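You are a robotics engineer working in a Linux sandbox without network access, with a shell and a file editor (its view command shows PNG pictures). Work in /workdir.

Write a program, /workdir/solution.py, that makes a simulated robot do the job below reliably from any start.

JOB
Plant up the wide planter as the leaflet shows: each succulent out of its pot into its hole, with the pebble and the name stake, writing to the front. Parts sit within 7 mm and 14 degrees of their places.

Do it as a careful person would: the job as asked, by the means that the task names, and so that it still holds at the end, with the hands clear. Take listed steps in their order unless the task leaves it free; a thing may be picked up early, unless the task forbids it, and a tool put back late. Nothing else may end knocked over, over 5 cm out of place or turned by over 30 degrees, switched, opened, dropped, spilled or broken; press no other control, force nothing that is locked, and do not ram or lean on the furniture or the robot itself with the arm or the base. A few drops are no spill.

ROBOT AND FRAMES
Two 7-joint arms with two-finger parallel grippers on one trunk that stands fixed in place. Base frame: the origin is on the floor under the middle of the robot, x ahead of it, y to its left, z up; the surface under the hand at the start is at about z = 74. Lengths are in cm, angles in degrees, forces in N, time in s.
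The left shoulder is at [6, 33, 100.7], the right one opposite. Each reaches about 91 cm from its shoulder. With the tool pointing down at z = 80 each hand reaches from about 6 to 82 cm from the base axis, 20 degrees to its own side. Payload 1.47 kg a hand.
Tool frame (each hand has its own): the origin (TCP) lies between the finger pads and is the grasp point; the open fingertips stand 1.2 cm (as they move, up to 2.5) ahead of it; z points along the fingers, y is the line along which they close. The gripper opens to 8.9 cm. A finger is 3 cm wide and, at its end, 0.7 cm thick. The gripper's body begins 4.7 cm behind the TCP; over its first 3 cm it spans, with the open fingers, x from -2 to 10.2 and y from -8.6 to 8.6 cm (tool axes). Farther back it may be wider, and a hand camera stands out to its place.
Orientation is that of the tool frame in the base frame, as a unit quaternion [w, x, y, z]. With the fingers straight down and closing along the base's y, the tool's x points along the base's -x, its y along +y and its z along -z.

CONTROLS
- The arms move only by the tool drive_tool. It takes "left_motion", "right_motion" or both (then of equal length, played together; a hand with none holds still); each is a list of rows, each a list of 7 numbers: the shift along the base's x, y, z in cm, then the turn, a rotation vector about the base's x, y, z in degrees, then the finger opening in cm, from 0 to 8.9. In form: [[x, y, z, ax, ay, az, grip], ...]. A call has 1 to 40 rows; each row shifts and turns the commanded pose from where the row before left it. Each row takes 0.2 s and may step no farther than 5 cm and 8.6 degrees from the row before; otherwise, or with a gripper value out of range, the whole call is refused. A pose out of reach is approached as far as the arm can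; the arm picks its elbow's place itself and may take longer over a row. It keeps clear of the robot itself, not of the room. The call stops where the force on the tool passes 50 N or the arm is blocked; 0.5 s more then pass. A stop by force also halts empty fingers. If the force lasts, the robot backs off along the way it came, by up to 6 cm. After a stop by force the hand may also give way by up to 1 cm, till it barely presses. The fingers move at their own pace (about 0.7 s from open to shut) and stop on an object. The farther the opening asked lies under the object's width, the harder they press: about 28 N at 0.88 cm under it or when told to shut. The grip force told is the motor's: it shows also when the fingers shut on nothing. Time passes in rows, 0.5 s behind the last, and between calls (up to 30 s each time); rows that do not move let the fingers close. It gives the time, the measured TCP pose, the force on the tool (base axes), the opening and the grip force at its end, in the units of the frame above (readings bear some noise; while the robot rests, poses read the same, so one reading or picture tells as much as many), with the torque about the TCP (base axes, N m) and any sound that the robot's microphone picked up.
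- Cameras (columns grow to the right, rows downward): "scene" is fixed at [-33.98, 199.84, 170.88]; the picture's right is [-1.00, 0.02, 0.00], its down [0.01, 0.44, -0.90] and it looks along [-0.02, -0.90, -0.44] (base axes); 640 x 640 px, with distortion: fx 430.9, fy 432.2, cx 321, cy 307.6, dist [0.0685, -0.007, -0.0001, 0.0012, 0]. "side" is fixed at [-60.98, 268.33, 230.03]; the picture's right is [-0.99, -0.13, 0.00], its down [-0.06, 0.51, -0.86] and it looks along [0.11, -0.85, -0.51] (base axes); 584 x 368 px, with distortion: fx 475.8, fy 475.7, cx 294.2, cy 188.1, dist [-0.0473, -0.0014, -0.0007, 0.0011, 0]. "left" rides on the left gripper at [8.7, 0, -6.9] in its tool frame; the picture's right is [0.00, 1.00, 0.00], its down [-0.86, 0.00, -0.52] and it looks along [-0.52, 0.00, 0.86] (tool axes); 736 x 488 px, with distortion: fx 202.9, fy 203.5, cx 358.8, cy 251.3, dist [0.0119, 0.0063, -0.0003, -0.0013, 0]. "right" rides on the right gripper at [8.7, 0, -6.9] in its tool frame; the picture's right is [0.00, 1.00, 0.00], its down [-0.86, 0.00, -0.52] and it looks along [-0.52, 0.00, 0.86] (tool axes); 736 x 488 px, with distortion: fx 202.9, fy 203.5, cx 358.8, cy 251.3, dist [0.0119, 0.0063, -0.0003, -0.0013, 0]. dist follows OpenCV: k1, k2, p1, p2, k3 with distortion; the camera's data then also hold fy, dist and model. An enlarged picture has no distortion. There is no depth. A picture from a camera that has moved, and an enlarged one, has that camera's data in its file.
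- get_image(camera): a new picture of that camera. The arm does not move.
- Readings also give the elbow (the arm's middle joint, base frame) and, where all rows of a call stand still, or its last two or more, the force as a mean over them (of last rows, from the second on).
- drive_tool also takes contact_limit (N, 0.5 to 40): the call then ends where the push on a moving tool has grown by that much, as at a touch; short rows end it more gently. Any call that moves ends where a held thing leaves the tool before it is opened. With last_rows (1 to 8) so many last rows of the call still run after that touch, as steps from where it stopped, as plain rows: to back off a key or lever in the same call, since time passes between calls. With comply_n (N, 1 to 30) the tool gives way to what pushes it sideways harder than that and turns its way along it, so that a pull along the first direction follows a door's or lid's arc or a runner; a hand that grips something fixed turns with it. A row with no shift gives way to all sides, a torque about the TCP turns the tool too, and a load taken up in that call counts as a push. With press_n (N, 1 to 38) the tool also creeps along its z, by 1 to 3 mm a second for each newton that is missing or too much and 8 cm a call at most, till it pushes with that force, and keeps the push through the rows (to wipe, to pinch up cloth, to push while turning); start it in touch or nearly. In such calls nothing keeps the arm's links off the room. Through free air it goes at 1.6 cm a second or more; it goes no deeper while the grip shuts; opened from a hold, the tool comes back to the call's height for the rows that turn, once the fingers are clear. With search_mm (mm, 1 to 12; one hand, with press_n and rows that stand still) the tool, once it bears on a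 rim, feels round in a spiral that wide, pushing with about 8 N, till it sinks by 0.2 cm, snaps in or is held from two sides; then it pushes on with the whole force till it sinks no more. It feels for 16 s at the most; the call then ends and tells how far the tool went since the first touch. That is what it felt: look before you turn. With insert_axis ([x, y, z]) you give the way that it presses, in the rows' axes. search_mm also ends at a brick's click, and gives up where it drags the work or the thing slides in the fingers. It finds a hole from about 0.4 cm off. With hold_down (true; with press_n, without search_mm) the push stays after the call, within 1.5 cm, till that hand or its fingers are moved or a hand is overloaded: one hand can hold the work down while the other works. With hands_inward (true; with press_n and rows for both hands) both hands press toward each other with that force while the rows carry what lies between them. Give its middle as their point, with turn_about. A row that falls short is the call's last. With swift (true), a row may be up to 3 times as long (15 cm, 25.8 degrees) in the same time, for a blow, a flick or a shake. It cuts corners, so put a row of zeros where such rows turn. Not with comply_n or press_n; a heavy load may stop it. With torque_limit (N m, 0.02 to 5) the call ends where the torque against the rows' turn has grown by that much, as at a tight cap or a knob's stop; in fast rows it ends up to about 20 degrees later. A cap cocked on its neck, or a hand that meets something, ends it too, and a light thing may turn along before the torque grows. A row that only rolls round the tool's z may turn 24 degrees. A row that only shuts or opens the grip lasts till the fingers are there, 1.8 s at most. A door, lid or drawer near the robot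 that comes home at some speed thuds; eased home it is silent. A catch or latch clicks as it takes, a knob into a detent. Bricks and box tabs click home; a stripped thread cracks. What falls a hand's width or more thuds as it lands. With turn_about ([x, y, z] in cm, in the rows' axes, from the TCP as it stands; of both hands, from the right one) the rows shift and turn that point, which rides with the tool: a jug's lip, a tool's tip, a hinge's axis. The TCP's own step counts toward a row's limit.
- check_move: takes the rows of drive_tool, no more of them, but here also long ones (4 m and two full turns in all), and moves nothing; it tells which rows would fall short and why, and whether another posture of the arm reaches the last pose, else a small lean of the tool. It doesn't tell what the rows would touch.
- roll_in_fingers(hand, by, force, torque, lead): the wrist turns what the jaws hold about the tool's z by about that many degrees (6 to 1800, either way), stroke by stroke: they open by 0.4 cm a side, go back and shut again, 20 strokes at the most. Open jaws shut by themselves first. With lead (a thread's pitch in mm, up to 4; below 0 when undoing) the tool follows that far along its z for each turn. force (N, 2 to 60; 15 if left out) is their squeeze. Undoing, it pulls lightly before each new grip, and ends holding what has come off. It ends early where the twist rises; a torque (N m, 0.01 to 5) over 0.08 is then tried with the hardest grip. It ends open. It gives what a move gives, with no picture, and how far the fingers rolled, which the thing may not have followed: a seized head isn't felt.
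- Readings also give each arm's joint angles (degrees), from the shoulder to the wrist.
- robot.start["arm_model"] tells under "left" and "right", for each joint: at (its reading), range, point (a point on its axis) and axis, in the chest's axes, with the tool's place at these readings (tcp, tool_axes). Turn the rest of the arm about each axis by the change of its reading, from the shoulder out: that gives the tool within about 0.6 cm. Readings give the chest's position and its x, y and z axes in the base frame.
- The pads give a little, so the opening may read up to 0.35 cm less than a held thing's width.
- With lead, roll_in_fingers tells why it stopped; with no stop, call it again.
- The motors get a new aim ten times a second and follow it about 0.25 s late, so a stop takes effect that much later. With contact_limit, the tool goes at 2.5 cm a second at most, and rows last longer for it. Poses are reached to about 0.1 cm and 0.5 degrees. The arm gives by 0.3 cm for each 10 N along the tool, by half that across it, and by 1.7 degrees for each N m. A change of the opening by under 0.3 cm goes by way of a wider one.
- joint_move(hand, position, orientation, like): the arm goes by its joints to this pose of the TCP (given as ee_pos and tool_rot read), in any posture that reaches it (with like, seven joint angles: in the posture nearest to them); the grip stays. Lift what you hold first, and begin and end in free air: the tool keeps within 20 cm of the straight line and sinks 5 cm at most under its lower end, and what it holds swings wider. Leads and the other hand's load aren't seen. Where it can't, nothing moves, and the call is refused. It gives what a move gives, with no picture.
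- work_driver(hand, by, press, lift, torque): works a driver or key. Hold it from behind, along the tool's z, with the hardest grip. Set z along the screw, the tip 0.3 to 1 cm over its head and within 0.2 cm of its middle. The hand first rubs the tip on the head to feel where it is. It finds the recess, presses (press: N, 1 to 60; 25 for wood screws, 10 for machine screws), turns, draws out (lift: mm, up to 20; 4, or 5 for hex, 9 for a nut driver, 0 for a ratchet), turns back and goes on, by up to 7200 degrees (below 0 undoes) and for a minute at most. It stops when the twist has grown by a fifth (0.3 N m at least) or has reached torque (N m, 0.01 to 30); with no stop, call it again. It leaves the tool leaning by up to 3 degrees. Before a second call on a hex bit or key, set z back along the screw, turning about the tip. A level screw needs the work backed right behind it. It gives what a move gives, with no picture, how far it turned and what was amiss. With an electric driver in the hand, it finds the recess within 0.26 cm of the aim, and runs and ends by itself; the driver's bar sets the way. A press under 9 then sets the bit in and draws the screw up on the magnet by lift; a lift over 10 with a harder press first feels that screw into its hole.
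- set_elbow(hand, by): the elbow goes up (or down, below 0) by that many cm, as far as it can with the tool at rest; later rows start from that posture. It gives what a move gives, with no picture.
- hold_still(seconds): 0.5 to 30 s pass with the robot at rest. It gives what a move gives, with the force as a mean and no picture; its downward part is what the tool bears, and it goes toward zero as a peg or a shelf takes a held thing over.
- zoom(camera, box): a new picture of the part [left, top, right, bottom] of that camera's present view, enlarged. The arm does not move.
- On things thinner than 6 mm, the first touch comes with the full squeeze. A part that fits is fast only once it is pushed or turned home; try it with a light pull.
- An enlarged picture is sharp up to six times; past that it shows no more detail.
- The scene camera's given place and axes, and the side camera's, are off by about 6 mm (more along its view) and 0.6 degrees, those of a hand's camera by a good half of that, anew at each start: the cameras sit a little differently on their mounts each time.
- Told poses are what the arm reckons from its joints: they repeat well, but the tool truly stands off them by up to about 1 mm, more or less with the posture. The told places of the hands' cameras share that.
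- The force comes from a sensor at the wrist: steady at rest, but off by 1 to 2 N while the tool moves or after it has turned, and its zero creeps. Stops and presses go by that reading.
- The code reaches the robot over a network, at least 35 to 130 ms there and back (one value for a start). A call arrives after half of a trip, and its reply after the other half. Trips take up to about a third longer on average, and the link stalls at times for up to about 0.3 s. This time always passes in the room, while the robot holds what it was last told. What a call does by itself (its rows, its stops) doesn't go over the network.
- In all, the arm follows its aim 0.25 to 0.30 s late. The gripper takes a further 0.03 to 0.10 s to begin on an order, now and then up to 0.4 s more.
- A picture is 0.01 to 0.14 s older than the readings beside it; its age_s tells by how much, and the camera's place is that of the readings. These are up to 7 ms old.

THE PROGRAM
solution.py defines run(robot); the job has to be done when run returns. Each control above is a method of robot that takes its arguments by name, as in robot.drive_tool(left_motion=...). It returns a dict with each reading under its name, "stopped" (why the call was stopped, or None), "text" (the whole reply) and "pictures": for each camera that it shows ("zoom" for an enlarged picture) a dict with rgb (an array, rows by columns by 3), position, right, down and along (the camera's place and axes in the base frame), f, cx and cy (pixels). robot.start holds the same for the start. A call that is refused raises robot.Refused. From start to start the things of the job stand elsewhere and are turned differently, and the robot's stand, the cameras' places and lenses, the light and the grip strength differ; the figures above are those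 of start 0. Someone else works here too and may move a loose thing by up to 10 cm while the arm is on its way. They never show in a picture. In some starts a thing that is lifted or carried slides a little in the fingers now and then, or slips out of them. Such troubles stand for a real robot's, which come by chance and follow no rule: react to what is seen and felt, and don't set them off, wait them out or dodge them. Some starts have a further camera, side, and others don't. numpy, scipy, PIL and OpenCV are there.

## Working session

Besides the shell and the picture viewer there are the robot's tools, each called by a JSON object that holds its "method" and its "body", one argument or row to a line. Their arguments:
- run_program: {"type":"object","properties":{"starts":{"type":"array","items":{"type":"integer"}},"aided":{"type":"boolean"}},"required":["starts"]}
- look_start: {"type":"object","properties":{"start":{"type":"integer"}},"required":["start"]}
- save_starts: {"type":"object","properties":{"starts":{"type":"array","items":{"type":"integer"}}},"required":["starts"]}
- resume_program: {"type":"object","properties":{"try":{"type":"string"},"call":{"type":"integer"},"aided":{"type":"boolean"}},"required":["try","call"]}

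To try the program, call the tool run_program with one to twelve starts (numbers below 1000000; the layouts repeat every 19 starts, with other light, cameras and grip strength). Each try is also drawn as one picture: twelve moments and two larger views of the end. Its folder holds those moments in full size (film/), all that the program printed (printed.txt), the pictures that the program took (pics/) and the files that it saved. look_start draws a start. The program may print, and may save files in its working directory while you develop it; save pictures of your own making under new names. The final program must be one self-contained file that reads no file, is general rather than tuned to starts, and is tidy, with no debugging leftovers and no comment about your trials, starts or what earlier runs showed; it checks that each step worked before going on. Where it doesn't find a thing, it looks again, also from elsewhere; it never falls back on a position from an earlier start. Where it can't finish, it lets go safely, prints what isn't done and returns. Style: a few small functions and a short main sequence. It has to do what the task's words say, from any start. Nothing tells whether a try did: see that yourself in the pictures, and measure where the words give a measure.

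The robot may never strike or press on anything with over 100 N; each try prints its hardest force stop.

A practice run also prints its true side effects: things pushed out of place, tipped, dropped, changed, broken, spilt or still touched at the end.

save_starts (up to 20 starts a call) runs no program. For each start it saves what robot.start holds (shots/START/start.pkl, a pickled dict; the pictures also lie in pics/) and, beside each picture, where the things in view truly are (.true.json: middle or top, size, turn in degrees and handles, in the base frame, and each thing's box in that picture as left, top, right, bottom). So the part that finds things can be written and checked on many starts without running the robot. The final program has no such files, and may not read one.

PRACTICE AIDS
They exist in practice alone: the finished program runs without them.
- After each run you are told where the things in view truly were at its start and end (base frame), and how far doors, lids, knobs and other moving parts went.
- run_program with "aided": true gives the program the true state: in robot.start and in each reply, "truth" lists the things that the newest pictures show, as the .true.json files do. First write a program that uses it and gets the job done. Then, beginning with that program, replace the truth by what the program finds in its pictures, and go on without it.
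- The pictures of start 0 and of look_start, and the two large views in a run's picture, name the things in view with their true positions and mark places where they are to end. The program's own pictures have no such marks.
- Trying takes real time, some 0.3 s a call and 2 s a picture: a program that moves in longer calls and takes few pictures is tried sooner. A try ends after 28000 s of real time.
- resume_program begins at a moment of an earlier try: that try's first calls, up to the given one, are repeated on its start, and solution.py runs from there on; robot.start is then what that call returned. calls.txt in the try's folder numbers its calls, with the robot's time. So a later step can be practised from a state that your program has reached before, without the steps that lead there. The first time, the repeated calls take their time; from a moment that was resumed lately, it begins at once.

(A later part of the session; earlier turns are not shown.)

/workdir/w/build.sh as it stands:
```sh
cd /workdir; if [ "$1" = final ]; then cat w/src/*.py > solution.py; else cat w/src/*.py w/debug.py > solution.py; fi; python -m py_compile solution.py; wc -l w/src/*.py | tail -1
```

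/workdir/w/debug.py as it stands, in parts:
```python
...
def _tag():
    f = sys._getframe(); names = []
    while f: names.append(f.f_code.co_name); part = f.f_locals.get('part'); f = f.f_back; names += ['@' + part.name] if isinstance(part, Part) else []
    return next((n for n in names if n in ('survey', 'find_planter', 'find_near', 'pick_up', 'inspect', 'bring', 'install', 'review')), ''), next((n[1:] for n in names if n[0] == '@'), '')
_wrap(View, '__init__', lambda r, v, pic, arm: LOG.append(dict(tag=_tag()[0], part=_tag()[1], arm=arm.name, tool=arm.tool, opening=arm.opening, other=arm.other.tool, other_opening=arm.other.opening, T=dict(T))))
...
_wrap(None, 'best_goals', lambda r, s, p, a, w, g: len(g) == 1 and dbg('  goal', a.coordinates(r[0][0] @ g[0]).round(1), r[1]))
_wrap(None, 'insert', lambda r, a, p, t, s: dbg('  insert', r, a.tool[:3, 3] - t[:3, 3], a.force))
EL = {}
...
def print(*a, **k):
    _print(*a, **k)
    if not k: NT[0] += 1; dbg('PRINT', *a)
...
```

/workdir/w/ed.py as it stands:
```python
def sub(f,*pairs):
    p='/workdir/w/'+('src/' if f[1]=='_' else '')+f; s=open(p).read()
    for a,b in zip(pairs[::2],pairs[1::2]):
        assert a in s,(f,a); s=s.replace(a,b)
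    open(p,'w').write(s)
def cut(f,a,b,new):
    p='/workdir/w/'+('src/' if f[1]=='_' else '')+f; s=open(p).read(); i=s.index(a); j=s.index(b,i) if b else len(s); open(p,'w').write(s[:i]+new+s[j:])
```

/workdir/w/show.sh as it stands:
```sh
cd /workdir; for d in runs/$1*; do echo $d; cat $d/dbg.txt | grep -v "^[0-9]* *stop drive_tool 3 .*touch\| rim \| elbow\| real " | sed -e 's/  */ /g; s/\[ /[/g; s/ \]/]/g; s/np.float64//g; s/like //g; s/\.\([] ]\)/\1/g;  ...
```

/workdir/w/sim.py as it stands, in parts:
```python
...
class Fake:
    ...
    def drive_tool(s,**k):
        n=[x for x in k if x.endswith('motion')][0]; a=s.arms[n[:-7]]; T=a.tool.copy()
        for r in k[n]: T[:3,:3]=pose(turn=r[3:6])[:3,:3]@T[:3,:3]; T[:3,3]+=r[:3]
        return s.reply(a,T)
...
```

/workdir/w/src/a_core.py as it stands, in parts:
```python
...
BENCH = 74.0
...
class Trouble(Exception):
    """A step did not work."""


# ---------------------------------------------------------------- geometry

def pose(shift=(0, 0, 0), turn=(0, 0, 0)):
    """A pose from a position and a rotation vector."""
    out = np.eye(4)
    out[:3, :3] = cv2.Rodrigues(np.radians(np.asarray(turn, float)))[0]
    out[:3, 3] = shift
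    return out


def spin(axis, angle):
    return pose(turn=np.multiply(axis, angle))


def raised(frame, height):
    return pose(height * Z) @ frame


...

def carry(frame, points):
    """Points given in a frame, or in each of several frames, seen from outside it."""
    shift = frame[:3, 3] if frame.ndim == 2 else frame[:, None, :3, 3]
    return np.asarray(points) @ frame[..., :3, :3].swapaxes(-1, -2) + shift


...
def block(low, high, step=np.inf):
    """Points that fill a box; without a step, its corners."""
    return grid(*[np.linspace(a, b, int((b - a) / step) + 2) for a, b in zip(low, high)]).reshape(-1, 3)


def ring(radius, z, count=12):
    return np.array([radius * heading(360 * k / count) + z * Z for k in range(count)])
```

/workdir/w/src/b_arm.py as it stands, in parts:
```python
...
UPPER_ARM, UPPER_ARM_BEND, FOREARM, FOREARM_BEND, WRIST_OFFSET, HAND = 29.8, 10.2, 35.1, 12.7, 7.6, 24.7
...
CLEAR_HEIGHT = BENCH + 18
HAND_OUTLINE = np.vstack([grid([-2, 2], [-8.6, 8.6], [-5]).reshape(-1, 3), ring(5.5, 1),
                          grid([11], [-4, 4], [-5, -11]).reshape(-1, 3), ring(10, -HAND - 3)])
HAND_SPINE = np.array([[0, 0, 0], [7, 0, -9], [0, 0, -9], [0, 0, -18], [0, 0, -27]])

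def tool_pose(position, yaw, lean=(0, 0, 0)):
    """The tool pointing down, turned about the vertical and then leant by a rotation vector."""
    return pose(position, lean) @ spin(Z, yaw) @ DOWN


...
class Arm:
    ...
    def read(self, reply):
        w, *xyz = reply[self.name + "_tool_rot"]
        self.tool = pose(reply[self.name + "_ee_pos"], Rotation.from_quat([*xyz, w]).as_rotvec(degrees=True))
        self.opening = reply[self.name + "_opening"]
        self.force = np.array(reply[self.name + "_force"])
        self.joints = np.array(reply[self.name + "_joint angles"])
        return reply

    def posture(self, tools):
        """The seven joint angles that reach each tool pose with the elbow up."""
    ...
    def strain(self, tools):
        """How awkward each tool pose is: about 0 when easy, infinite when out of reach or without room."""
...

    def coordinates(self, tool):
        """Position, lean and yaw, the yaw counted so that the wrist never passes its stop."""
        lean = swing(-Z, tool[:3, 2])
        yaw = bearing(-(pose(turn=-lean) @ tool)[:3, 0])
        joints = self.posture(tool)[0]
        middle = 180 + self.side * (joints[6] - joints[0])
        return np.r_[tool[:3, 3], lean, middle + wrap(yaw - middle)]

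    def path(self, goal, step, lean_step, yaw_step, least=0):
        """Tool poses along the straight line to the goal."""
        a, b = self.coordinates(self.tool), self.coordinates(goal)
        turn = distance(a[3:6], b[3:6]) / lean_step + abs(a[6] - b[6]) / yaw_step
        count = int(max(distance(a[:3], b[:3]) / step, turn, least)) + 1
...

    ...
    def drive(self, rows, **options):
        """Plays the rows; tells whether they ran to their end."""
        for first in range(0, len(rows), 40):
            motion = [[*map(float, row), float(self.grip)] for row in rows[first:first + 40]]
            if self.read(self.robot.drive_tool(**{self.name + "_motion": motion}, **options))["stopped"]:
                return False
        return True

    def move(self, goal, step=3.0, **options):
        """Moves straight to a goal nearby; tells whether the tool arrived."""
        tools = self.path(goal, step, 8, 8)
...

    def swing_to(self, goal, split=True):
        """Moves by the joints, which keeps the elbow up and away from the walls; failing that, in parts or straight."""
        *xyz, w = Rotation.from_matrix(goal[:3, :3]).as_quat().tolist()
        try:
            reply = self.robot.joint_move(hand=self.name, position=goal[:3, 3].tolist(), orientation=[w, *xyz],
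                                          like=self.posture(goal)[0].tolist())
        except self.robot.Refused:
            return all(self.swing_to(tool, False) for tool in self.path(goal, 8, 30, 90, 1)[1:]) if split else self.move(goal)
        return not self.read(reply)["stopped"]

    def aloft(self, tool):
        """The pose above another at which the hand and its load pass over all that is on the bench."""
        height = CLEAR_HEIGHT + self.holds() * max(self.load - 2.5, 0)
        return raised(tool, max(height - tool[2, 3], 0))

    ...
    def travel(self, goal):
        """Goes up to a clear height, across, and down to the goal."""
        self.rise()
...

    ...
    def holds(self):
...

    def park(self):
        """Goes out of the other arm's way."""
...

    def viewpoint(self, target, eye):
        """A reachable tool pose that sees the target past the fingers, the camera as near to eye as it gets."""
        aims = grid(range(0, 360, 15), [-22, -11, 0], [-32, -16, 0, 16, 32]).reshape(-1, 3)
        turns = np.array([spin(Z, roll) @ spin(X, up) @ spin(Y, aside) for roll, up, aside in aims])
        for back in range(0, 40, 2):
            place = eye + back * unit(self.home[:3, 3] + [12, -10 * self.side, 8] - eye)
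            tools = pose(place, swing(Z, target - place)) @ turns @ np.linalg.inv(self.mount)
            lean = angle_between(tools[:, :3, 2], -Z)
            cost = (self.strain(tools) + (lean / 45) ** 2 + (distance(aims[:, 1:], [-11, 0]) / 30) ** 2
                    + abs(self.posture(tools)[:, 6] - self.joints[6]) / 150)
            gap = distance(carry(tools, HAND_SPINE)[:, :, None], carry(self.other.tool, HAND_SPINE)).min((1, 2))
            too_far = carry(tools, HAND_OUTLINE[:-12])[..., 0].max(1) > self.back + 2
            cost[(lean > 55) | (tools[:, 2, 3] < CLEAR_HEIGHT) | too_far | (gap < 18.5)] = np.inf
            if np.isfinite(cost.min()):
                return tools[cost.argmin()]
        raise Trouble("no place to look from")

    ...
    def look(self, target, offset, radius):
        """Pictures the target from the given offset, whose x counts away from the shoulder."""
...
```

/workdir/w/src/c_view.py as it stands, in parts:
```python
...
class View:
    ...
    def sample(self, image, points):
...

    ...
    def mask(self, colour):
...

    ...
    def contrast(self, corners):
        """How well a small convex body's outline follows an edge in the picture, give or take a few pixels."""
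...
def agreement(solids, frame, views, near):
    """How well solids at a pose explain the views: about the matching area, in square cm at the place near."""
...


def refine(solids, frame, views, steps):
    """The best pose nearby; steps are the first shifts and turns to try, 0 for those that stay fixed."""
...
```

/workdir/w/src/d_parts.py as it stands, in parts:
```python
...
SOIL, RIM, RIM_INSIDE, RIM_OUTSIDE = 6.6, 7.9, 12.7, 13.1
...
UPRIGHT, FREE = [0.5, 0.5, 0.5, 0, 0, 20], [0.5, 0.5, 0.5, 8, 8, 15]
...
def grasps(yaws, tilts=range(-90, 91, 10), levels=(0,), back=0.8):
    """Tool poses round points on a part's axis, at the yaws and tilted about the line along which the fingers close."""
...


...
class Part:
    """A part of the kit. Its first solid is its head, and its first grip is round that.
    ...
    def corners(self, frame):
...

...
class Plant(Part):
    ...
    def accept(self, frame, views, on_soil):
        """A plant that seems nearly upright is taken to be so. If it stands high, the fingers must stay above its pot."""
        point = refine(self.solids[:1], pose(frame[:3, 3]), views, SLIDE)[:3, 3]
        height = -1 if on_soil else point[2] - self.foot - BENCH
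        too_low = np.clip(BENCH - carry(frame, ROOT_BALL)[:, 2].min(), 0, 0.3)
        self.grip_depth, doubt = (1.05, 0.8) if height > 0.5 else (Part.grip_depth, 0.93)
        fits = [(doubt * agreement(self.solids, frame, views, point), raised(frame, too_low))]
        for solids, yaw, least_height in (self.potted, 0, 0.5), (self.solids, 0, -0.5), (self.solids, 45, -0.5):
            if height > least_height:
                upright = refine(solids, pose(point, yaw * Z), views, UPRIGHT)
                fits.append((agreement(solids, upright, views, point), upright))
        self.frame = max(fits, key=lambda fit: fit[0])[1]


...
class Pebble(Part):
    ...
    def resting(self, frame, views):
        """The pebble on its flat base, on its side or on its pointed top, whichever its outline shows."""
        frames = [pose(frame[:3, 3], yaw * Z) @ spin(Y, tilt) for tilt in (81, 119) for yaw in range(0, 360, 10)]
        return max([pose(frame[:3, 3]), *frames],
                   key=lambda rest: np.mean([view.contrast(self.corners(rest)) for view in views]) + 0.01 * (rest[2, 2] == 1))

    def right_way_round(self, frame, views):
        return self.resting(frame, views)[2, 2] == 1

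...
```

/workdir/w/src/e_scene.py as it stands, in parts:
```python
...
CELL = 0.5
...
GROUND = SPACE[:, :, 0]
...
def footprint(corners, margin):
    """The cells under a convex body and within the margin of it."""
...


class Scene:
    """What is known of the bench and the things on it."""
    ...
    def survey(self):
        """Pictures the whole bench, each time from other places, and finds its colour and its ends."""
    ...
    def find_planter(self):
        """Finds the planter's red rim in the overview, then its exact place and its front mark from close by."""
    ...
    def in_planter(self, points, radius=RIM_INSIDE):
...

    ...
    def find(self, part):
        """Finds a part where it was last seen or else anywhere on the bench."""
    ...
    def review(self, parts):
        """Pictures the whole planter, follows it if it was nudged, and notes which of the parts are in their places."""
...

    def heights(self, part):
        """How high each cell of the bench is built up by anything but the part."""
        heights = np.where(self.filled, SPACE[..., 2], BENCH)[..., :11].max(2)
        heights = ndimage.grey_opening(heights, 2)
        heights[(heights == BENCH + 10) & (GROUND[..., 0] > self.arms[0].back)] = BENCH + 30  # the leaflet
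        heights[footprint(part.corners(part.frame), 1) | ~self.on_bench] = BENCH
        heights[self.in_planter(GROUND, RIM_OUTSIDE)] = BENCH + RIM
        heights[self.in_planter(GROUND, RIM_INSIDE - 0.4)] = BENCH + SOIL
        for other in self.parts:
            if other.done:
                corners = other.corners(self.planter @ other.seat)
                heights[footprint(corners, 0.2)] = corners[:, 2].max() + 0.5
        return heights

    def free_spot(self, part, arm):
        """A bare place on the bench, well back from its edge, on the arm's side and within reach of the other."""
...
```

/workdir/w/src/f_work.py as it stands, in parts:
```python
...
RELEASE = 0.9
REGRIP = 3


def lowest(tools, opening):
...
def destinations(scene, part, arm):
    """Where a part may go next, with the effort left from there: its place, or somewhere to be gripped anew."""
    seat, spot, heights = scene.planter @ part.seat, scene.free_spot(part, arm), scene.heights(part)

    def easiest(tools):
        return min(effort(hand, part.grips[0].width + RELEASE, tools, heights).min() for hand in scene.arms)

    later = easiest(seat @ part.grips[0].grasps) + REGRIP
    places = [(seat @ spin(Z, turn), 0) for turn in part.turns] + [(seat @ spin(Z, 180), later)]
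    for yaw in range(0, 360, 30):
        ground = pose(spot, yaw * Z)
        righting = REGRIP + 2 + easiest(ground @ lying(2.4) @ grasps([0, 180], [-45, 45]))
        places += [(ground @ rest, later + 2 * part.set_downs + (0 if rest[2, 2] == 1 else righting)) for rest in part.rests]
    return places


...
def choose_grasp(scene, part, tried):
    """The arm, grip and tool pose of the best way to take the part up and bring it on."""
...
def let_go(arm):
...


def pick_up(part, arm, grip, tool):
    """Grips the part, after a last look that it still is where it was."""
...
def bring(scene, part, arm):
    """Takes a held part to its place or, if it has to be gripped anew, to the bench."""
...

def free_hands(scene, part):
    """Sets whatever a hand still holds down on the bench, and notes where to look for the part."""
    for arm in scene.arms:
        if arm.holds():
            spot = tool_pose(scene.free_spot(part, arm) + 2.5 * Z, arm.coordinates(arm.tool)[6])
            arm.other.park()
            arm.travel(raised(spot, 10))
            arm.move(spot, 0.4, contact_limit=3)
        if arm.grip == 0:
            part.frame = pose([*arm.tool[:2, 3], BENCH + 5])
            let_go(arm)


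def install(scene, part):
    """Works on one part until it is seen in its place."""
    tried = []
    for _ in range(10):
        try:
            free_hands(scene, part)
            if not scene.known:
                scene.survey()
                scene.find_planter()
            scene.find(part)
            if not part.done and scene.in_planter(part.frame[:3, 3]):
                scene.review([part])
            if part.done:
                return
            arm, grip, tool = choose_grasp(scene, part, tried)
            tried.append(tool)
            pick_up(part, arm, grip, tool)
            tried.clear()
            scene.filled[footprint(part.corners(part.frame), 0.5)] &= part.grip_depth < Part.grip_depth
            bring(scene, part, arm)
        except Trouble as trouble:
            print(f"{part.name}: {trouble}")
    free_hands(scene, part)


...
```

{"method": "run_program", "body": {
  "starts": [122,125]
}}

```text
start 122: the program ran to its end; ended at 722 s after 379 calls; force stops 0; side effects: none; picture: runs/033_start122/film.png
truly, at the start (base frame, cm): white ghost plant middle [69.9, 26.7, 79.4], turned -95.0 degrees; coppertone sedum middle [71.6, 10.4, 78.2], turned -100.0 degrees; purple aeonium middle [54.3, 33.2, 78.2], turned -82.0 degrees; dwarf aloe middle [46.5, 13.4, 76.1], turned -70.0 degrees; pink echeveria middle [77.4, -42.6, 78.2], turned 82.0 degrees; blue chalk senecio middle [69.3, -54.1, 76.2], turned -161.0 degrees; golden sedum middle [48.3, -32.0, 76.2], turned 74.0 degrees; name stake middle [60.2, -44.5, 79.7], turned -90.0 degrees; river pebble middle [60.0, -38.0, 76.0], turned -90.0 degrees; dwarf aloe nursery pot middle [60.2, 18.3, 77.8], turned -95.0 degrees; purple aeonium nursery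 pot middle [60.9, 27.3, 77.8], turned -95.0 degrees; wide planter middle [64.5, -6.5, 77.9], turned -90.0 degrees; coppertone sedum nursery pot middle [69.1, 17.6, 77.8], turned -95.0 degrees; four-pot board middle [65.0, 22.4, 75.1], turned -95.0 degrees; golden sedum nursery pot middle [60.0, -29.5, 77.8], turned -90.0 degrees; white ghost plant nursery pot middle [69.9, 26.5, 77.8], turned -95.0 degrees
truly, at the end (base frame, cm): white ghost plant middle [64.7, -14.0, 80.4], turned -179.0 degrees; coppertone sedum middle [58.0, -10.2, 80.4], turned -92.0 degrees; purple aeonium middle [71.3, -10.1, 80.4], turned 180.0 degrees; dwarf aloe middle [64.5, -6.4, 80.8], turned 88.0 degrees; pink echeveria middle [57.7, -3.0, 80.4], turned 92.0 degrees; blue chalk senecio middle [70.9, -3.0, 80.7], turned -88.0 degrees; golden sedum middle [64.4, 0.8, 80.4], turned -91.0 degrees; name stake middle [75.0, -6.4, 82.4], turned -90.0 degrees; river pebble middle [53.8, -6.6, 81.2], turned 29.0 degrees; golden sedum nursery pot middle [60.0, -29.5, 77.8], turned -90.0 degrees; purple aeonium nursery pot middle [60.9, 27.3, 77.8], turned -95.0 degrees; dwarf aloe nursery pot middle [60.2, 18.3, 77.8], turned -95.0 degrees; three-pot board middle [64.5, -36.5, 75.7], turned -90.0 degrees
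All parts are in place.

start 125: the program ran to its end; ended at 626 s after 336 calls; force stops 0; side effects: none; picture: runs/033_start125/film.png
truly, at the start (base frame, cm): white ghost plant middle [69.0, 25.1, 79.4], turned -91.0 degrees; coppertone sedum middle [69.1, 16.0, 79.4], turned -91.0 degrees; purple aeonium middle [64.5, 35.3, 78.2], turned 170.0 degrees; dwarf aloe middle [60.0, 9.3, 79.0], turned -73.0 degrees; pink echeveria middle [51.0, -32.1, 78.2], turned -109.0 degrees; blue chalk senecio middle [50.1, -40.9, 78.5], turned 7.0 degrees; golden sedum middle [60.6, -22.4, 78.6], turned 1.0 degrees; name stake middle [60.2, -44.5, 79.7], turned -90.0 degrees; river pebble middle [58.6, -36.4, 76.0], turned 96.0 degrees; dwarf aloe nursery pot middle [59.9, 16.1, 77.8], turned -91.0 degrees; golden sedum nursery pot middle [60.0, -29.5, 77.8], turned -90.0 degrees; purple aeonium nursery pot middle [60.0, 25.1, 77.8], turned -91.0 degrees; coppertone sedum nursery pot middle [68.8, 16.0, 77.8], turned -91.0 degrees; four-pot board middle [64.4, 20.5, 75.1], turned -91.0 degrees; wide planter middle [64.5, -6.5, 77.9], turned -90.0 degrees; white ghost plant nursery pot middle [69.0, 25.0, 77.8], turned -91.0 degrees
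truly, at the end (base frame, cm): white ghost plant middle [64.5, -14.0, 80.4], turned 180.0 degrees; coppertone sedum middle [58.0, -10.2, 80.4], turned -89.0 degrees; purple aeonium middle [71.0, -10.3, 80.4], turned 91.0 degrees; dwarf aloe middle [64.3, -6.6, 80.8], turned -1.0 degrees; pink echeveria middle [58.1, -2.8, 80.4], turned -89.0 degrees; blue chalk senecio middle [71.0, -3.0, 80.7], turned 1.0 degrees; golden sedum middle [64.5, 0.9, 80.4], turned -88.0 degrees; name stake middle [75.3, -6.6, 82.4], turned -89.0 degrees; river pebble middle [53.8, -6.6, 81.2], turned -173.0 degrees; golden sedum nursery pot middle [60.0, -29.5, 77.8], turned -90.0 degrees; purple aeonium nursery pot middle [60.0, 25.1, 77.8], turned -91.0 degrees; three-pot board middle [64.5, -36.5, 75.7], turned -90.0 degrees
All parts are in place.
```

```bash
cd /workdir/w; sh show.sh 033
```

```text
runs/033_start122
6 survey ends [(53.5), (-66.5)] [array([.99, 1 , 1.08]), array([.98, 1 , 1.09])]
14 planter [64.48 -6.47] .27
 4.9 4.918 PURPLE [54.38 33.06 80.57] tilt 0 1.8 grasp left 4.6 [54.1 32.7 81.6 24.1 -17.9 0 233.5] [1.02] cov .77 19 gripped 4.8 goal [70.8 -9.8 84 -21 -21.3 0 135] [1.05] in ok:p [-.07 .06 .18] [.77]
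 10.2 10.226 BLUE C [70.14 -56.39 76.85] tilt 78 1.8 grasp right 4.2 [69.1 -53.2 77.7 7.3 3.4 -0 108] [.76] cov .82 27 gripped 4.28 goal [41.4 -8.5 77.8 -69.6 -.4 0 90.1] [8.94]
 5.3 5.331 BLUE C [41.49 -9.28 80.67] tilt 0 1.8 grasp right 4.6 [41.2 -9.1 81.6 -9.8 -17.4 0 150.7] [.33] cov .66 32 gripped 4.48 goal [70.9 -3 84 17.3 -9.9 0 240.3] [.48] in ok:b [-.28 .06 .25] [.82]
 2.7 2.739 WHITE [69.93 26.55 81.91] tilt 0 1.05 grasp left 4.6 [69.8 26.3 83.6 18.8 -6.8 0 250.1] [.34] cov .68 40 gripped 4.28 goal [64.2 -13.8 84.7 -5 -19.4 0 164.8] [.8] in ok:w [-.06 -.12 .24] [.62]
 10.0 10.047 DWARF [44.51 12.68 76.27] tilt 86 1.8 grasp right 4.6 [44.2 12.6 77.4 9.1 -24.4 0 379.8] [1.23] cov .64 48 gripped 4.28 goal [63.3 -6.4 83.4 .3 -59.7 0 180.2] [4.77]
48 REFUSED joint_move it found no way there; nothing moved
48 REFUSED joint_move it found no way there; nothing moved in ok:d [.09 .07 .29] [.76]
 11.5 11.555 GOLDEN [45.96 -31.19 76.44] tilt 85 1.8 grasp right 4.6 [45.4 -31 77.5 -13.7 -42.7 0 164.3] [3.23] cov .79 56 gripped 4.6 goal [63.5 .9 83.7 .1 -40.3 0 360.3] [3.14] in ok:g [.04 -.18 .17] [.8]
 .0 -.0 .063 NAME S not at [69.5 27 84] 1.8
 .1 1.8 1.867 writing .0634
67 NAME S [60.39 -44.5 83.31] tilt 3 1.8 grasp right 4.4 [60.2 -44.5 84.2 -.4 -17.4 0 179.9] [.56] cov .93 68 gripped 4.4 goal [74.9 -6.4 87 .2 -20.4 0 180.3] [1.11] in writing .0391 ok:n [-.27 -.11 0] [.97 .85]
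 -.0 -.0 -.0 -.075 RIVER not at [69.5 27 84] 1.8
 2.4 2.479 RIVER [59.94 -37.98 76] tilt 0 1.8 grasp right 2.4 [59.7 -38.4 77.7 0 -0 0 60] [.16] cov .93 80 gripped 2.4 goal [54.4 -6.5 83 -.1 .5 0 180.3] [1.45] in ok:r [-.01 -.13 .18] [.78]
 5.0 5.087 COPPER [71.37 10.48 80.77] tilt 0 1.8 grasp left 4.6 [71.2 10.5 81.6 -4 -9.2 0 156.3] [.82] cov .63 88 gripped 4.28 goal [57.8 -10 83.8 -2.4 -9.6 0 165.2] [.13] in ok:c [-.07 -.18 .21] [.67]
 5.7 5.795 PINK E [77.64 -42.42 80.44] tilt 0 1.8 grasp right 4.6 [77.5 -42.4 81.2 .9 -10 0 185.3] [.65] cov .81 96 gripped 4.76 goal [57.8 -2.9 84 2.6 -9.7 0 194.9] [1.24] in ok:p [.08 .11 .24] [.86] ok:p [-.03 .03 -.04] [.81] ok:b [-.18 .12 .01] [.83] ok:w [-.01 -.18 .02] [.74] ok:d [.22 .08 .15] [.77] ok:g [-.05 -.22 .16] [.8] writing .2087 ok:n [.27 .1 0] [.93 .77] ok:r [-.09 -.1 .15] [.85] ok:c [-.09 -.18 .27] [.78] ok:p [-.04 .07 .25] [.87]
103 PRINT All parts are in place.
runs/033_start125
6 survey ends [(54.5), (-67.5)] [array([.98, 1 , .97]), array([1.01, 1 , .93])]
14 planter [64.38 -6.6] .05
 4.9 4.918 PURPLE [64.31 35.28 80.51] tilt 0 1.8 grasp left 4.6 [64.1 34.9 81.5 27.1 -12.9 0 244.6] [.73] cov .77 19 gripped 5.12 goal [70.6 -10.1 84 -7.8 -29 0 165.1] [1.04] in ok:p [.13 .12 .2] [.81]
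 5.7 5.726 BLUE C [49.88 -40.91 80.56] tilt 0 1.8 grasp right 4.6 [49.8 -41.2 81.5 18.5 -7.5 0 248] [.36] cov .68 27 gripped 4.29 goal [70.8 -3.2 84 17.2 -10.2 0 239.7] [.44] in ok:b [-.25 -.16 .32] [.81]
 3.3 3.334 WHITE [68.98 24.86 81.93] tilt 0 1.05 grasp left 4.6 [68.8 24.6 83.6 17.1 -10.4 0 238.7] [.33] cov .62 35 gripped 4.29 goal [64.2 -13.8 84.7 -10.2 -17.6 0 150.1] [.78] in ok:w [-.21 -.07 .28] [.71]
 4.8 4.842 DWARF [59.91 8.48 81.13] tilt 18 1.8 grasp right 4.6 [59.9 8.4 81.9 8.6 -3.3 0 106.7] [.38] cov .62 43 gripped 4.0 goal [64.2 -6.6 83.8 -.1 -9.8 0 180.1] [.31] in ok:d [-.03 -.2 .27] [.79]
 6.8 6.850 GOLDEN [60.67 -21.11 80.61] tilt 33 1.8 grasp right 4.6 [60.6 -20.9 81.4 -13.4 -6.4 0 255.9] [1.59] cov .59 51 gripped 4.61 goal [64.1 .7 83.8 -5.4 -19.4 0 165] [.45] in ok:g [.19 -.06 .23] [.8]
 -.0 -.058 NAME S not at [69 25 83] 1.8
 .2 2.2 2.262 writing .0488
62 NAME S [60.25 -44.52 83.35] tilt 3 1.8 grasp right 4.4 [60 -44.5 84.3 -.6 -16.9 0 179.4] [.52] cov .82 63 gripped 4.42 goal [74.8 -6.6 87.1 .2 -20 0 180.1] [.99] in writing .0412 ok:n [.13 -.12 0] [.99 .91]
 -.0 -.070 RIVER not at [69 25 83] 1.8
 2.3 2.374 RIVER [58.44 -36.47 76.07] tilt 0 1.8 grasp right 2.4 [58.4 -37 77.8 0 -0 0 90] [0] cov .90 75 gripped 2.4 goal [54.3 -6.6 82.9 0 -.3 0 180.2] [1.47] in ok:r [-.01 -.1 .15] [.78]
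 4.0 4.082 COPPER [68.82 15.84 81.79] tilt 0 1.05 grasp left 4.6 [68.7 15.9 83.3 -2.8 -9.6 0 163.5] [.08] cov .61 83 gripped 4.32 goal [57.6 -10.2 84.6 -2.5 -9.6 0 164.9] [.15] in ok:c [-.09 -.23 .24] [.69]
 6.1 6.190 PINK E [50.67 -32.27 80.69] tilt 0 1.8 grasp right 4.6 [50.7 -32.3 81.5 0 0 -0 159.6] [0] cov .81 91 gripped 4.96 goal [57.9 -3 83.8 -.2 -.2 0 180] [.23] in ok:p [.1 -.1 .23] [.88] ok:p [.1 .09 -.02] [.83] ok:b [-.23 -.08 .04] [.82] ok:w [-.22 -.17 .2] [.8] ok:d [-.24 -.2 .48] [.8] ok:g [.05 -.12 .17] [.79] writing .1350 ok:n [.12 -.06 0] [.98 .91] ok:r [-.13 -.09 .14] [.85] ok:c [-.11 -.27 .21] [.8] ok:p [-.01 -.09 .24] [.87]
98 PRINT All parts are in place.
```

```bash
cd /workdir/w; cat > e1.py <<'E'
from ed import *
cut('b_arm.py','HAND_OUTLINE =','HAND_SPINE =','''GRIPPER_OUTLINE = np.vstack([ring(5.5, 1), block([-2, -8.6, -5], [2, 8.6, -5]), block([11, -4, -11], [11, 4, -5])])
HAND_OUTLINE = np.vstack([GRIPPER_OUTLINE, ring(10, -HAND - 3)])
''')
sub('b_arm.py','HAND_OUTLINE[:-12]','GRIPPER_OUTLINE',
'''            if self.read(self.robot.drive_tool(**{self.name + "_motion": motion}, **options))["stopped"]:''','''            if self.call(self.robot.drive_tool, **{self.name + "_motion": motion}, **options)["stopped"]:''',
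'''        self.force = np.array(reply[self.name + "_force"])
''','','''        return reply

''','''
    def call(self, control, **arguments):
        """Uses one of the robot's controls and takes in its readings."""
        try:
            reply = control(**arguments)
        except self.robot.Refused as refusal:
            raise Trouble(str(refusal)) from refusal
        self.read(reply)
        return reply

''')
cut('b_arm.py','    def swing_to(','    def aloft(','''    def swing_to(self, goal, split=True):
        """Moves by the joints, which keeps the elbow up and off the walls; failing that, in parts or straight."""
        *xyz, w = Rotation.from_matrix(goal[:3, :3]).as_quat().tolist()
        try:
            return not self.call(self.robot.joint_move, hand=self.name, position=goal[:3, 3].tolist(),
                                 orientation=[w, *xyz], like=self.posture(goal)[0].tolist())["stopped"]
        except Trouble:
            if split:
                return all(self.swing_to(tool, False) for tool in self.path(goal, 8, 30, 90, 1)[1:])
            return self.move(goal)

''')
sub('f_work.py','places = [(seat @ spin(Z, turn), 0) for turn in part.turns]','places = [(seat @ spin(Z, turn), 0.4 * bool(turn % 90)) for turn in part.turns]')
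cut('f_work.py','def install(',None,'''def advance(scene, part, tried):
    """Looks where the part is and, unless it is in its place, takes it one move on."""
    if not scene.known:
        scene.survey()
        scene.find_planter()
    scene.find(part)
    if not part.done and scene.in_planter(part.frame[:3, 3]):
        scene.review([part])
    if not part.done:
        arm, grip, tool = choose_grasp(scene, part, tried)
        tried.append(tool)
        pick_up(part, arm, grip, tool)
        tried.clear()
        scene.take_off_map(part)
        bring(scene, part, arm)


def attempt(subject, step, *arguments):
    """Carries out a step and reports its trouble, if it has any."""
    try:
        step(*arguments)
    except Trouble as trouble:
        print(f"{subject}: {trouble}")


def plant_up(scene):
    """Works on each part in turn until it is seen in its place."""
    for part in scene.parts:
        tried = []
        for _ in range(MOVES):
            if not part.done:
                attempt(part.name, advance, scene, part, tried)
                free_hands(scene, part)


def run(robot):
    scene = Scene(robot)
    for arm in scene.arms:
        attempt("start", arm.swing_to, tool_pose(arm.tool[:3, 3], 180))
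    plant_up(scene)
    if scene.known:
        attempt("last check", scene.review, scene.parts)
    plant_up(scene)
    for arm in scene.arms:
        attempt("end", arm.park)
    missing = [part.name for part in scene.parts if not part.done]
    print("Not done: " + ", ".join(missing) if missing else "All parts are in place.")
''')
cut('f_work.py','def free_hands(','def advance(','''def put_aside(scene, part, arm):
    """Lowers whatever the hand holds until it touches the bare bench."""
    spot = tool_pose(scene.free_spot(part, arm) + 2.5 * Z, arm.coordinates(arm.tool)[6])
    arm.other.park()
    arm.travel(raised(spot, 10))
    arm.move(spot, 0.4, contact_limit=3)


def free_hands(scene, part):
    """Has a hand that is still shut set its load down and open, and notes where to look for the part."""
    for arm in scene.arms:
        for _ in range(2):
            if arm.holds():
                attempt(part.name, put_aside, scene, part, arm)
        if arm.grip == 0:
            part.frame = pose([*arm.tool[:2, 3], BENCH + 5])
            attempt(part.name, let_go, arm)


''')
sub('f_work.py','REGRIP = 3\n','REGRIP = 3\nMOVES = 12\n')
sub('e_scene.py','''    def heights(''','''    def take_off_map(self, part):
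        """Frees the space where a part was, unless its pot may be there."""
        if part.grip_depth == Part.grip_depth:
            self.filled[footprint(part.corners(part.frame), 0.5)] = False

    def heights(''')
sub('debug.py',', a.force))','))')
E
python e1.py; awk 'length>120{print FILENAME":"FNR": "$0}' src/*.py
```

```text
src/b_arm.py:119:         excess = [(75 - elbow) / 30, (elbow - 155) / 20, (30 - abs(bend)) / 25, -bend / 100, (twist - 50) / 40, (roll - 110) / 40]
src/c_view.py:92:             self.sums[key] = np.select([self.mask(colour) > 0 for colour in likes], list(likes.values())).cumsum(1, np.float32)
src/d_parts.py:77:         area = max(agreement(solids, frame, views, frame[:3, 3]) for solids in [self.solids] + on_soil * [self.solids_seated])
src/d_parts.py:119:         """A plant that seems nearly upright is taken to be so. If it stands high, the fingers must stay above its pot."""
src/d_parts.py:166:     grips = [Grip(2.4, 3.4, np.vstack([grasps([0, 180]), grasps(turns, [0]) @ pose(X / 2), grasps(turns, [0]) @ pose(-X / 2)]))]
src/d_parts.py:176:                    key=lambda rest: np.mean([view.contrast(self.corners(rest)) for view in views]) + 0.01 * (rest[2, 2] == 1))
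src/e_scene.py:12:     return np.clip(((points - GROUND[0, 0])[..., :2] / CELL).round(), 0, np.array(GROUND.shape[:2]) - 1).astype(np.int32)
src/e_scene.py:43:             colours = np.vstack([view.sample(view.rgb, front)[view.sample(view.clear, front) > 0] for view in views]) + 2.0
src/e_scene.py:59:         """Space counts as filled unless some view shows bare wood through it or it would float; the thin stake is added."""
src/e_scene.py:102:         peaks = (strength == ndimage.maximum_filter(strength, (9, 9, 7))) & (strength > max(0.25 * strength.max(), 0.02))
src/e_scene.py:157:         views = [arm.look(self.planter[:3, 3] + RIM * Z, offset, 16) for arm in self.arms for offset in CLOSE_LOOKS[::2]]
src/f_work.py:42:         places += [(ground @ rest, later + 2 * part.set_downs + (0 if rest[2, 2] == 1 else righting)) for rest in part.rests]
src/f_work.py:117:     pairs = [np.array([tool_pose(spot, yaw + turn), tool_pose(spot, yaw - turn)]) for yaw in (0, 180) for turn in (30, -30)]
src/f_work.py:118:     first, second = min(pairs, key=lambda pair: arm.strain(pair).sum() + abs(arm.posture(pair)[0, 6] - arm.joints[6]) / 90)
```

```bash
cd /workdir/w; cat > e1.py <<'E'
from ed import *
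cut('f_work.py','def put_aside(','def advance(','''def carry_aside(scene, part, arm):
    arm.other.park()
    arm.travel(tool_pose(scene.free_spot(part, arm) + 12.5 * Z, arm.coordinates(arm.tool)[6]))


def free_hands(scene, part):
    """Has a hand that is still shut set its load down on the bench and open; notes where to look for the part."""
    for arm in scene.arms:
        if arm.holds():
            attempt(part.name, carry_aside, scene, part, arm)
        if arm.holds():
            arm.move(raised(arm.tool, BENCH + 2.5 - arm.tool[2, 3]), 0.4, contact_limit=3)
        if arm.grip == 0:
            part.frame = pose([*arm.tool[:2, 3], BENCH + 5])
            let_go(arm)


''')
s=open('src/f_work.py').read(); i=s.index('def attempt('); j=s.index('def plant_up('); att=s[i:j]
sub('f_work.py',att,'','                free_hands(scene, part)','                attempt(part.name, free_hands, scene, part)',
'''        places += [(ground @ rest, later + 2 * part.set_downs + (0 if rest[2, 2] == 1 else righting)) for rest in part.rests]''',
'''        places += [(ground @ rest, later + 2 * part.set_downs + righting * (not upright(rest))) for rest in part.rests]''',
'''    pairs = [np.array([tool_pose(spot, yaw + turn), tool_pose(spot, yaw - turn)]) for yaw in (0, 180) for turn in (30, -30)]
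    first, second = min(pairs, key=lambda pair: arm.strain(pair).sum() + abs(arm.posture(pair)[0, 6] - arm.joints[6]) / 90)''',
'''    pairs = np.array([[tool_pose(spot, yaw), tool_pose(spot, -yaw)] for yaw in (30, -30, 150, -150)])
    first, second = min(pairs, key=lambda pair: arm.strain(pair).sum() + arm.roll_to(pair)[0] / 90)''',
'def advance(','# ---------------------------------------------------------------- the job\n\ndef advance(')
sub('a_core.py','''    """A step did not work."""


''','''    """A step did not work."""


'''+att)
sub('b_arm.py','-bend / 100, (twist','-bend / 100,\n                  (twist','abs(self.posture(tools)[:, 6] - self.joints[6]) / 150','self.roll_to(tools) / 150',
'''    def coordinates(''','''    def roll_to(self, tools):
        """How far the wrist has to roll to reach each tool pose."""
        return abs(self.posture(tools)[:, 6] - self.joints[6])

    def coordinates(''')
sub('c_view.py','''            self.sums[key] = np.select([self.mask(colour) > 0 for colour in likes], list(likes.values())).cumsum(1, np.float32)''','''            weights = np.select([self.mask(colour) > 0 for colour in likes], list(likes.values()))
            self.sums[key] = weights.cumsum(1, np.float32)''')
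sub('a_core.py','def carry(','''def upright(frame):
    return frame[2, 2] > 0.999


def carry(''')
sub('d_parts.py','''        area = max(agreement(solids, frame, views, frame[:3, 3]) for solids in [self.solids] + on_soil * [self.solids_seated])''',
'''        shapes = [self.solids, self.solids_seated] if on_soil else [self.solids]
        area = max(agreement(solids, frame, views, frame[:3, 3]) for solids in shapes)''',
'"""A plant that seems nearly upright is taken to be so. If it stands high, the fingers must stay above its pot."""','"""A plant that seems nearly upright is so. If it stands high, the fingers must stay above its pot."""',
'''                upright = refine(solids, pose(point, yaw * Z), views, UPRIGHT)
                fits.append((agreement(solids, upright, views, point), upright))''','''                standing = refine(solids, pose(point, yaw * Z), views, UPRIGHT)
                fits.append((agreement(solids, standing, views, point), standing))''',
'np.vstack([grasps([0, 180]), grasps(turns, [0]) @ pose(X / 2), grasps(turns, [0]) @ pose(-X / 2)]))]','np.vstack([grasps(turns, [0]) @ pose(X / 2), grasps(turns, [0]) @ pose(-X / 2),\n                                       grasps([0, 180])]))]',
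'''        frames = [pose(frame[:3, 3], yaw * Z) @ spin(Y, tilt) for tilt in (81, 119) for yaw in range(0, 360, 10)]
        return max([pose(frame[:3, 3]), *frames],
                   key=lambda rest: np.mean([view.contrast(self.corners(rest)) for view in views]) + 0.01 * (rest[2, 2] == 1))''',
'''        ways = [(0, 0), *itertools.product(range(0, 360, 10), (81, 119))]
        rests = [pose(frame[:3, 3], yaw * Z) @ spin(Y, tilt) for yaw, tilt in ways]
        return max(rests, key=lambda rest: sum(v.contrast(self.corners(rest)) + 0.01 * upright(rest) for v in views))''',
'return self.resting(frame, views)[2, 2] == 1','return upright(self.resting(frame, views))')
sub('e_scene.py','''    return np.clip(((points - GROUND[0, 0])[..., :2] / CELL).round(), 0, np.array(GROUND.shape[:2]) - 1).astype(np.int32)''','''    index = ((points - GROUND[0, 0])[..., :2] / CELL).round()
    return index.clip(0, np.subtract(GROUND.shape[:2], 1)).astype(np.int32)''',
'np.vstack([view.sample(view.rgb, front)[view.sample(view.clear, front) > 0] for view in views]) + 2.0','np.vstack([v.sample(v.rgb, front)[v.sample(v.clear, front) > 0] for v in views]) + 2.0',
'"""Space counts as filled unless some view shows bare wood through it or it would float; the thin stake is added."""','"""Space is filled unless a view shows bare wood through it or it would float; the thin stake is added."""',
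'''        peaks = (strength == ndimage.maximum_filter(strength, (9, 9, 7))) & (strength > max(0.25 * strength.max(), 0.02))''','''        peaks = strength == ndimage.maximum_filter(strength, (9, 9, 7)).clip(max(0.25 * strength.max(), 0.02))''',
'''        views = [arm.look(self.planter[:3, 3] + RIM * Z, offset, 16) for arm''','''        middle = self.planter[:3, 3] + RIM * Z
        views = [arm.look(middle, offset, 16) for arm''')
sub('debug.py',"'install', ","'advance', ")
E
python e1.py; awk 'length>120{print FILENAME":"FNR": "$0}' src/*.py; sh build.sh final; python -m pyflakes ../solution.py 2>&1 | head; sh build.sh; python st2.py | tail -2
```

```text
 1175 total
python3.13: No module named pyflakes
 1175 total
   ink [(0.84, 0.2), (0.55, 0.12), (0.79, 0.45), (0.52, 0.38)]
    [[70.5, 8.5, 83.0], [78.5, 8.0, 80.0], [78.5, 11.0, 80.0]] True (array([-0.11, -0.03,  0.12]), array([1., 1., 1.])) 1.938174947683797
```

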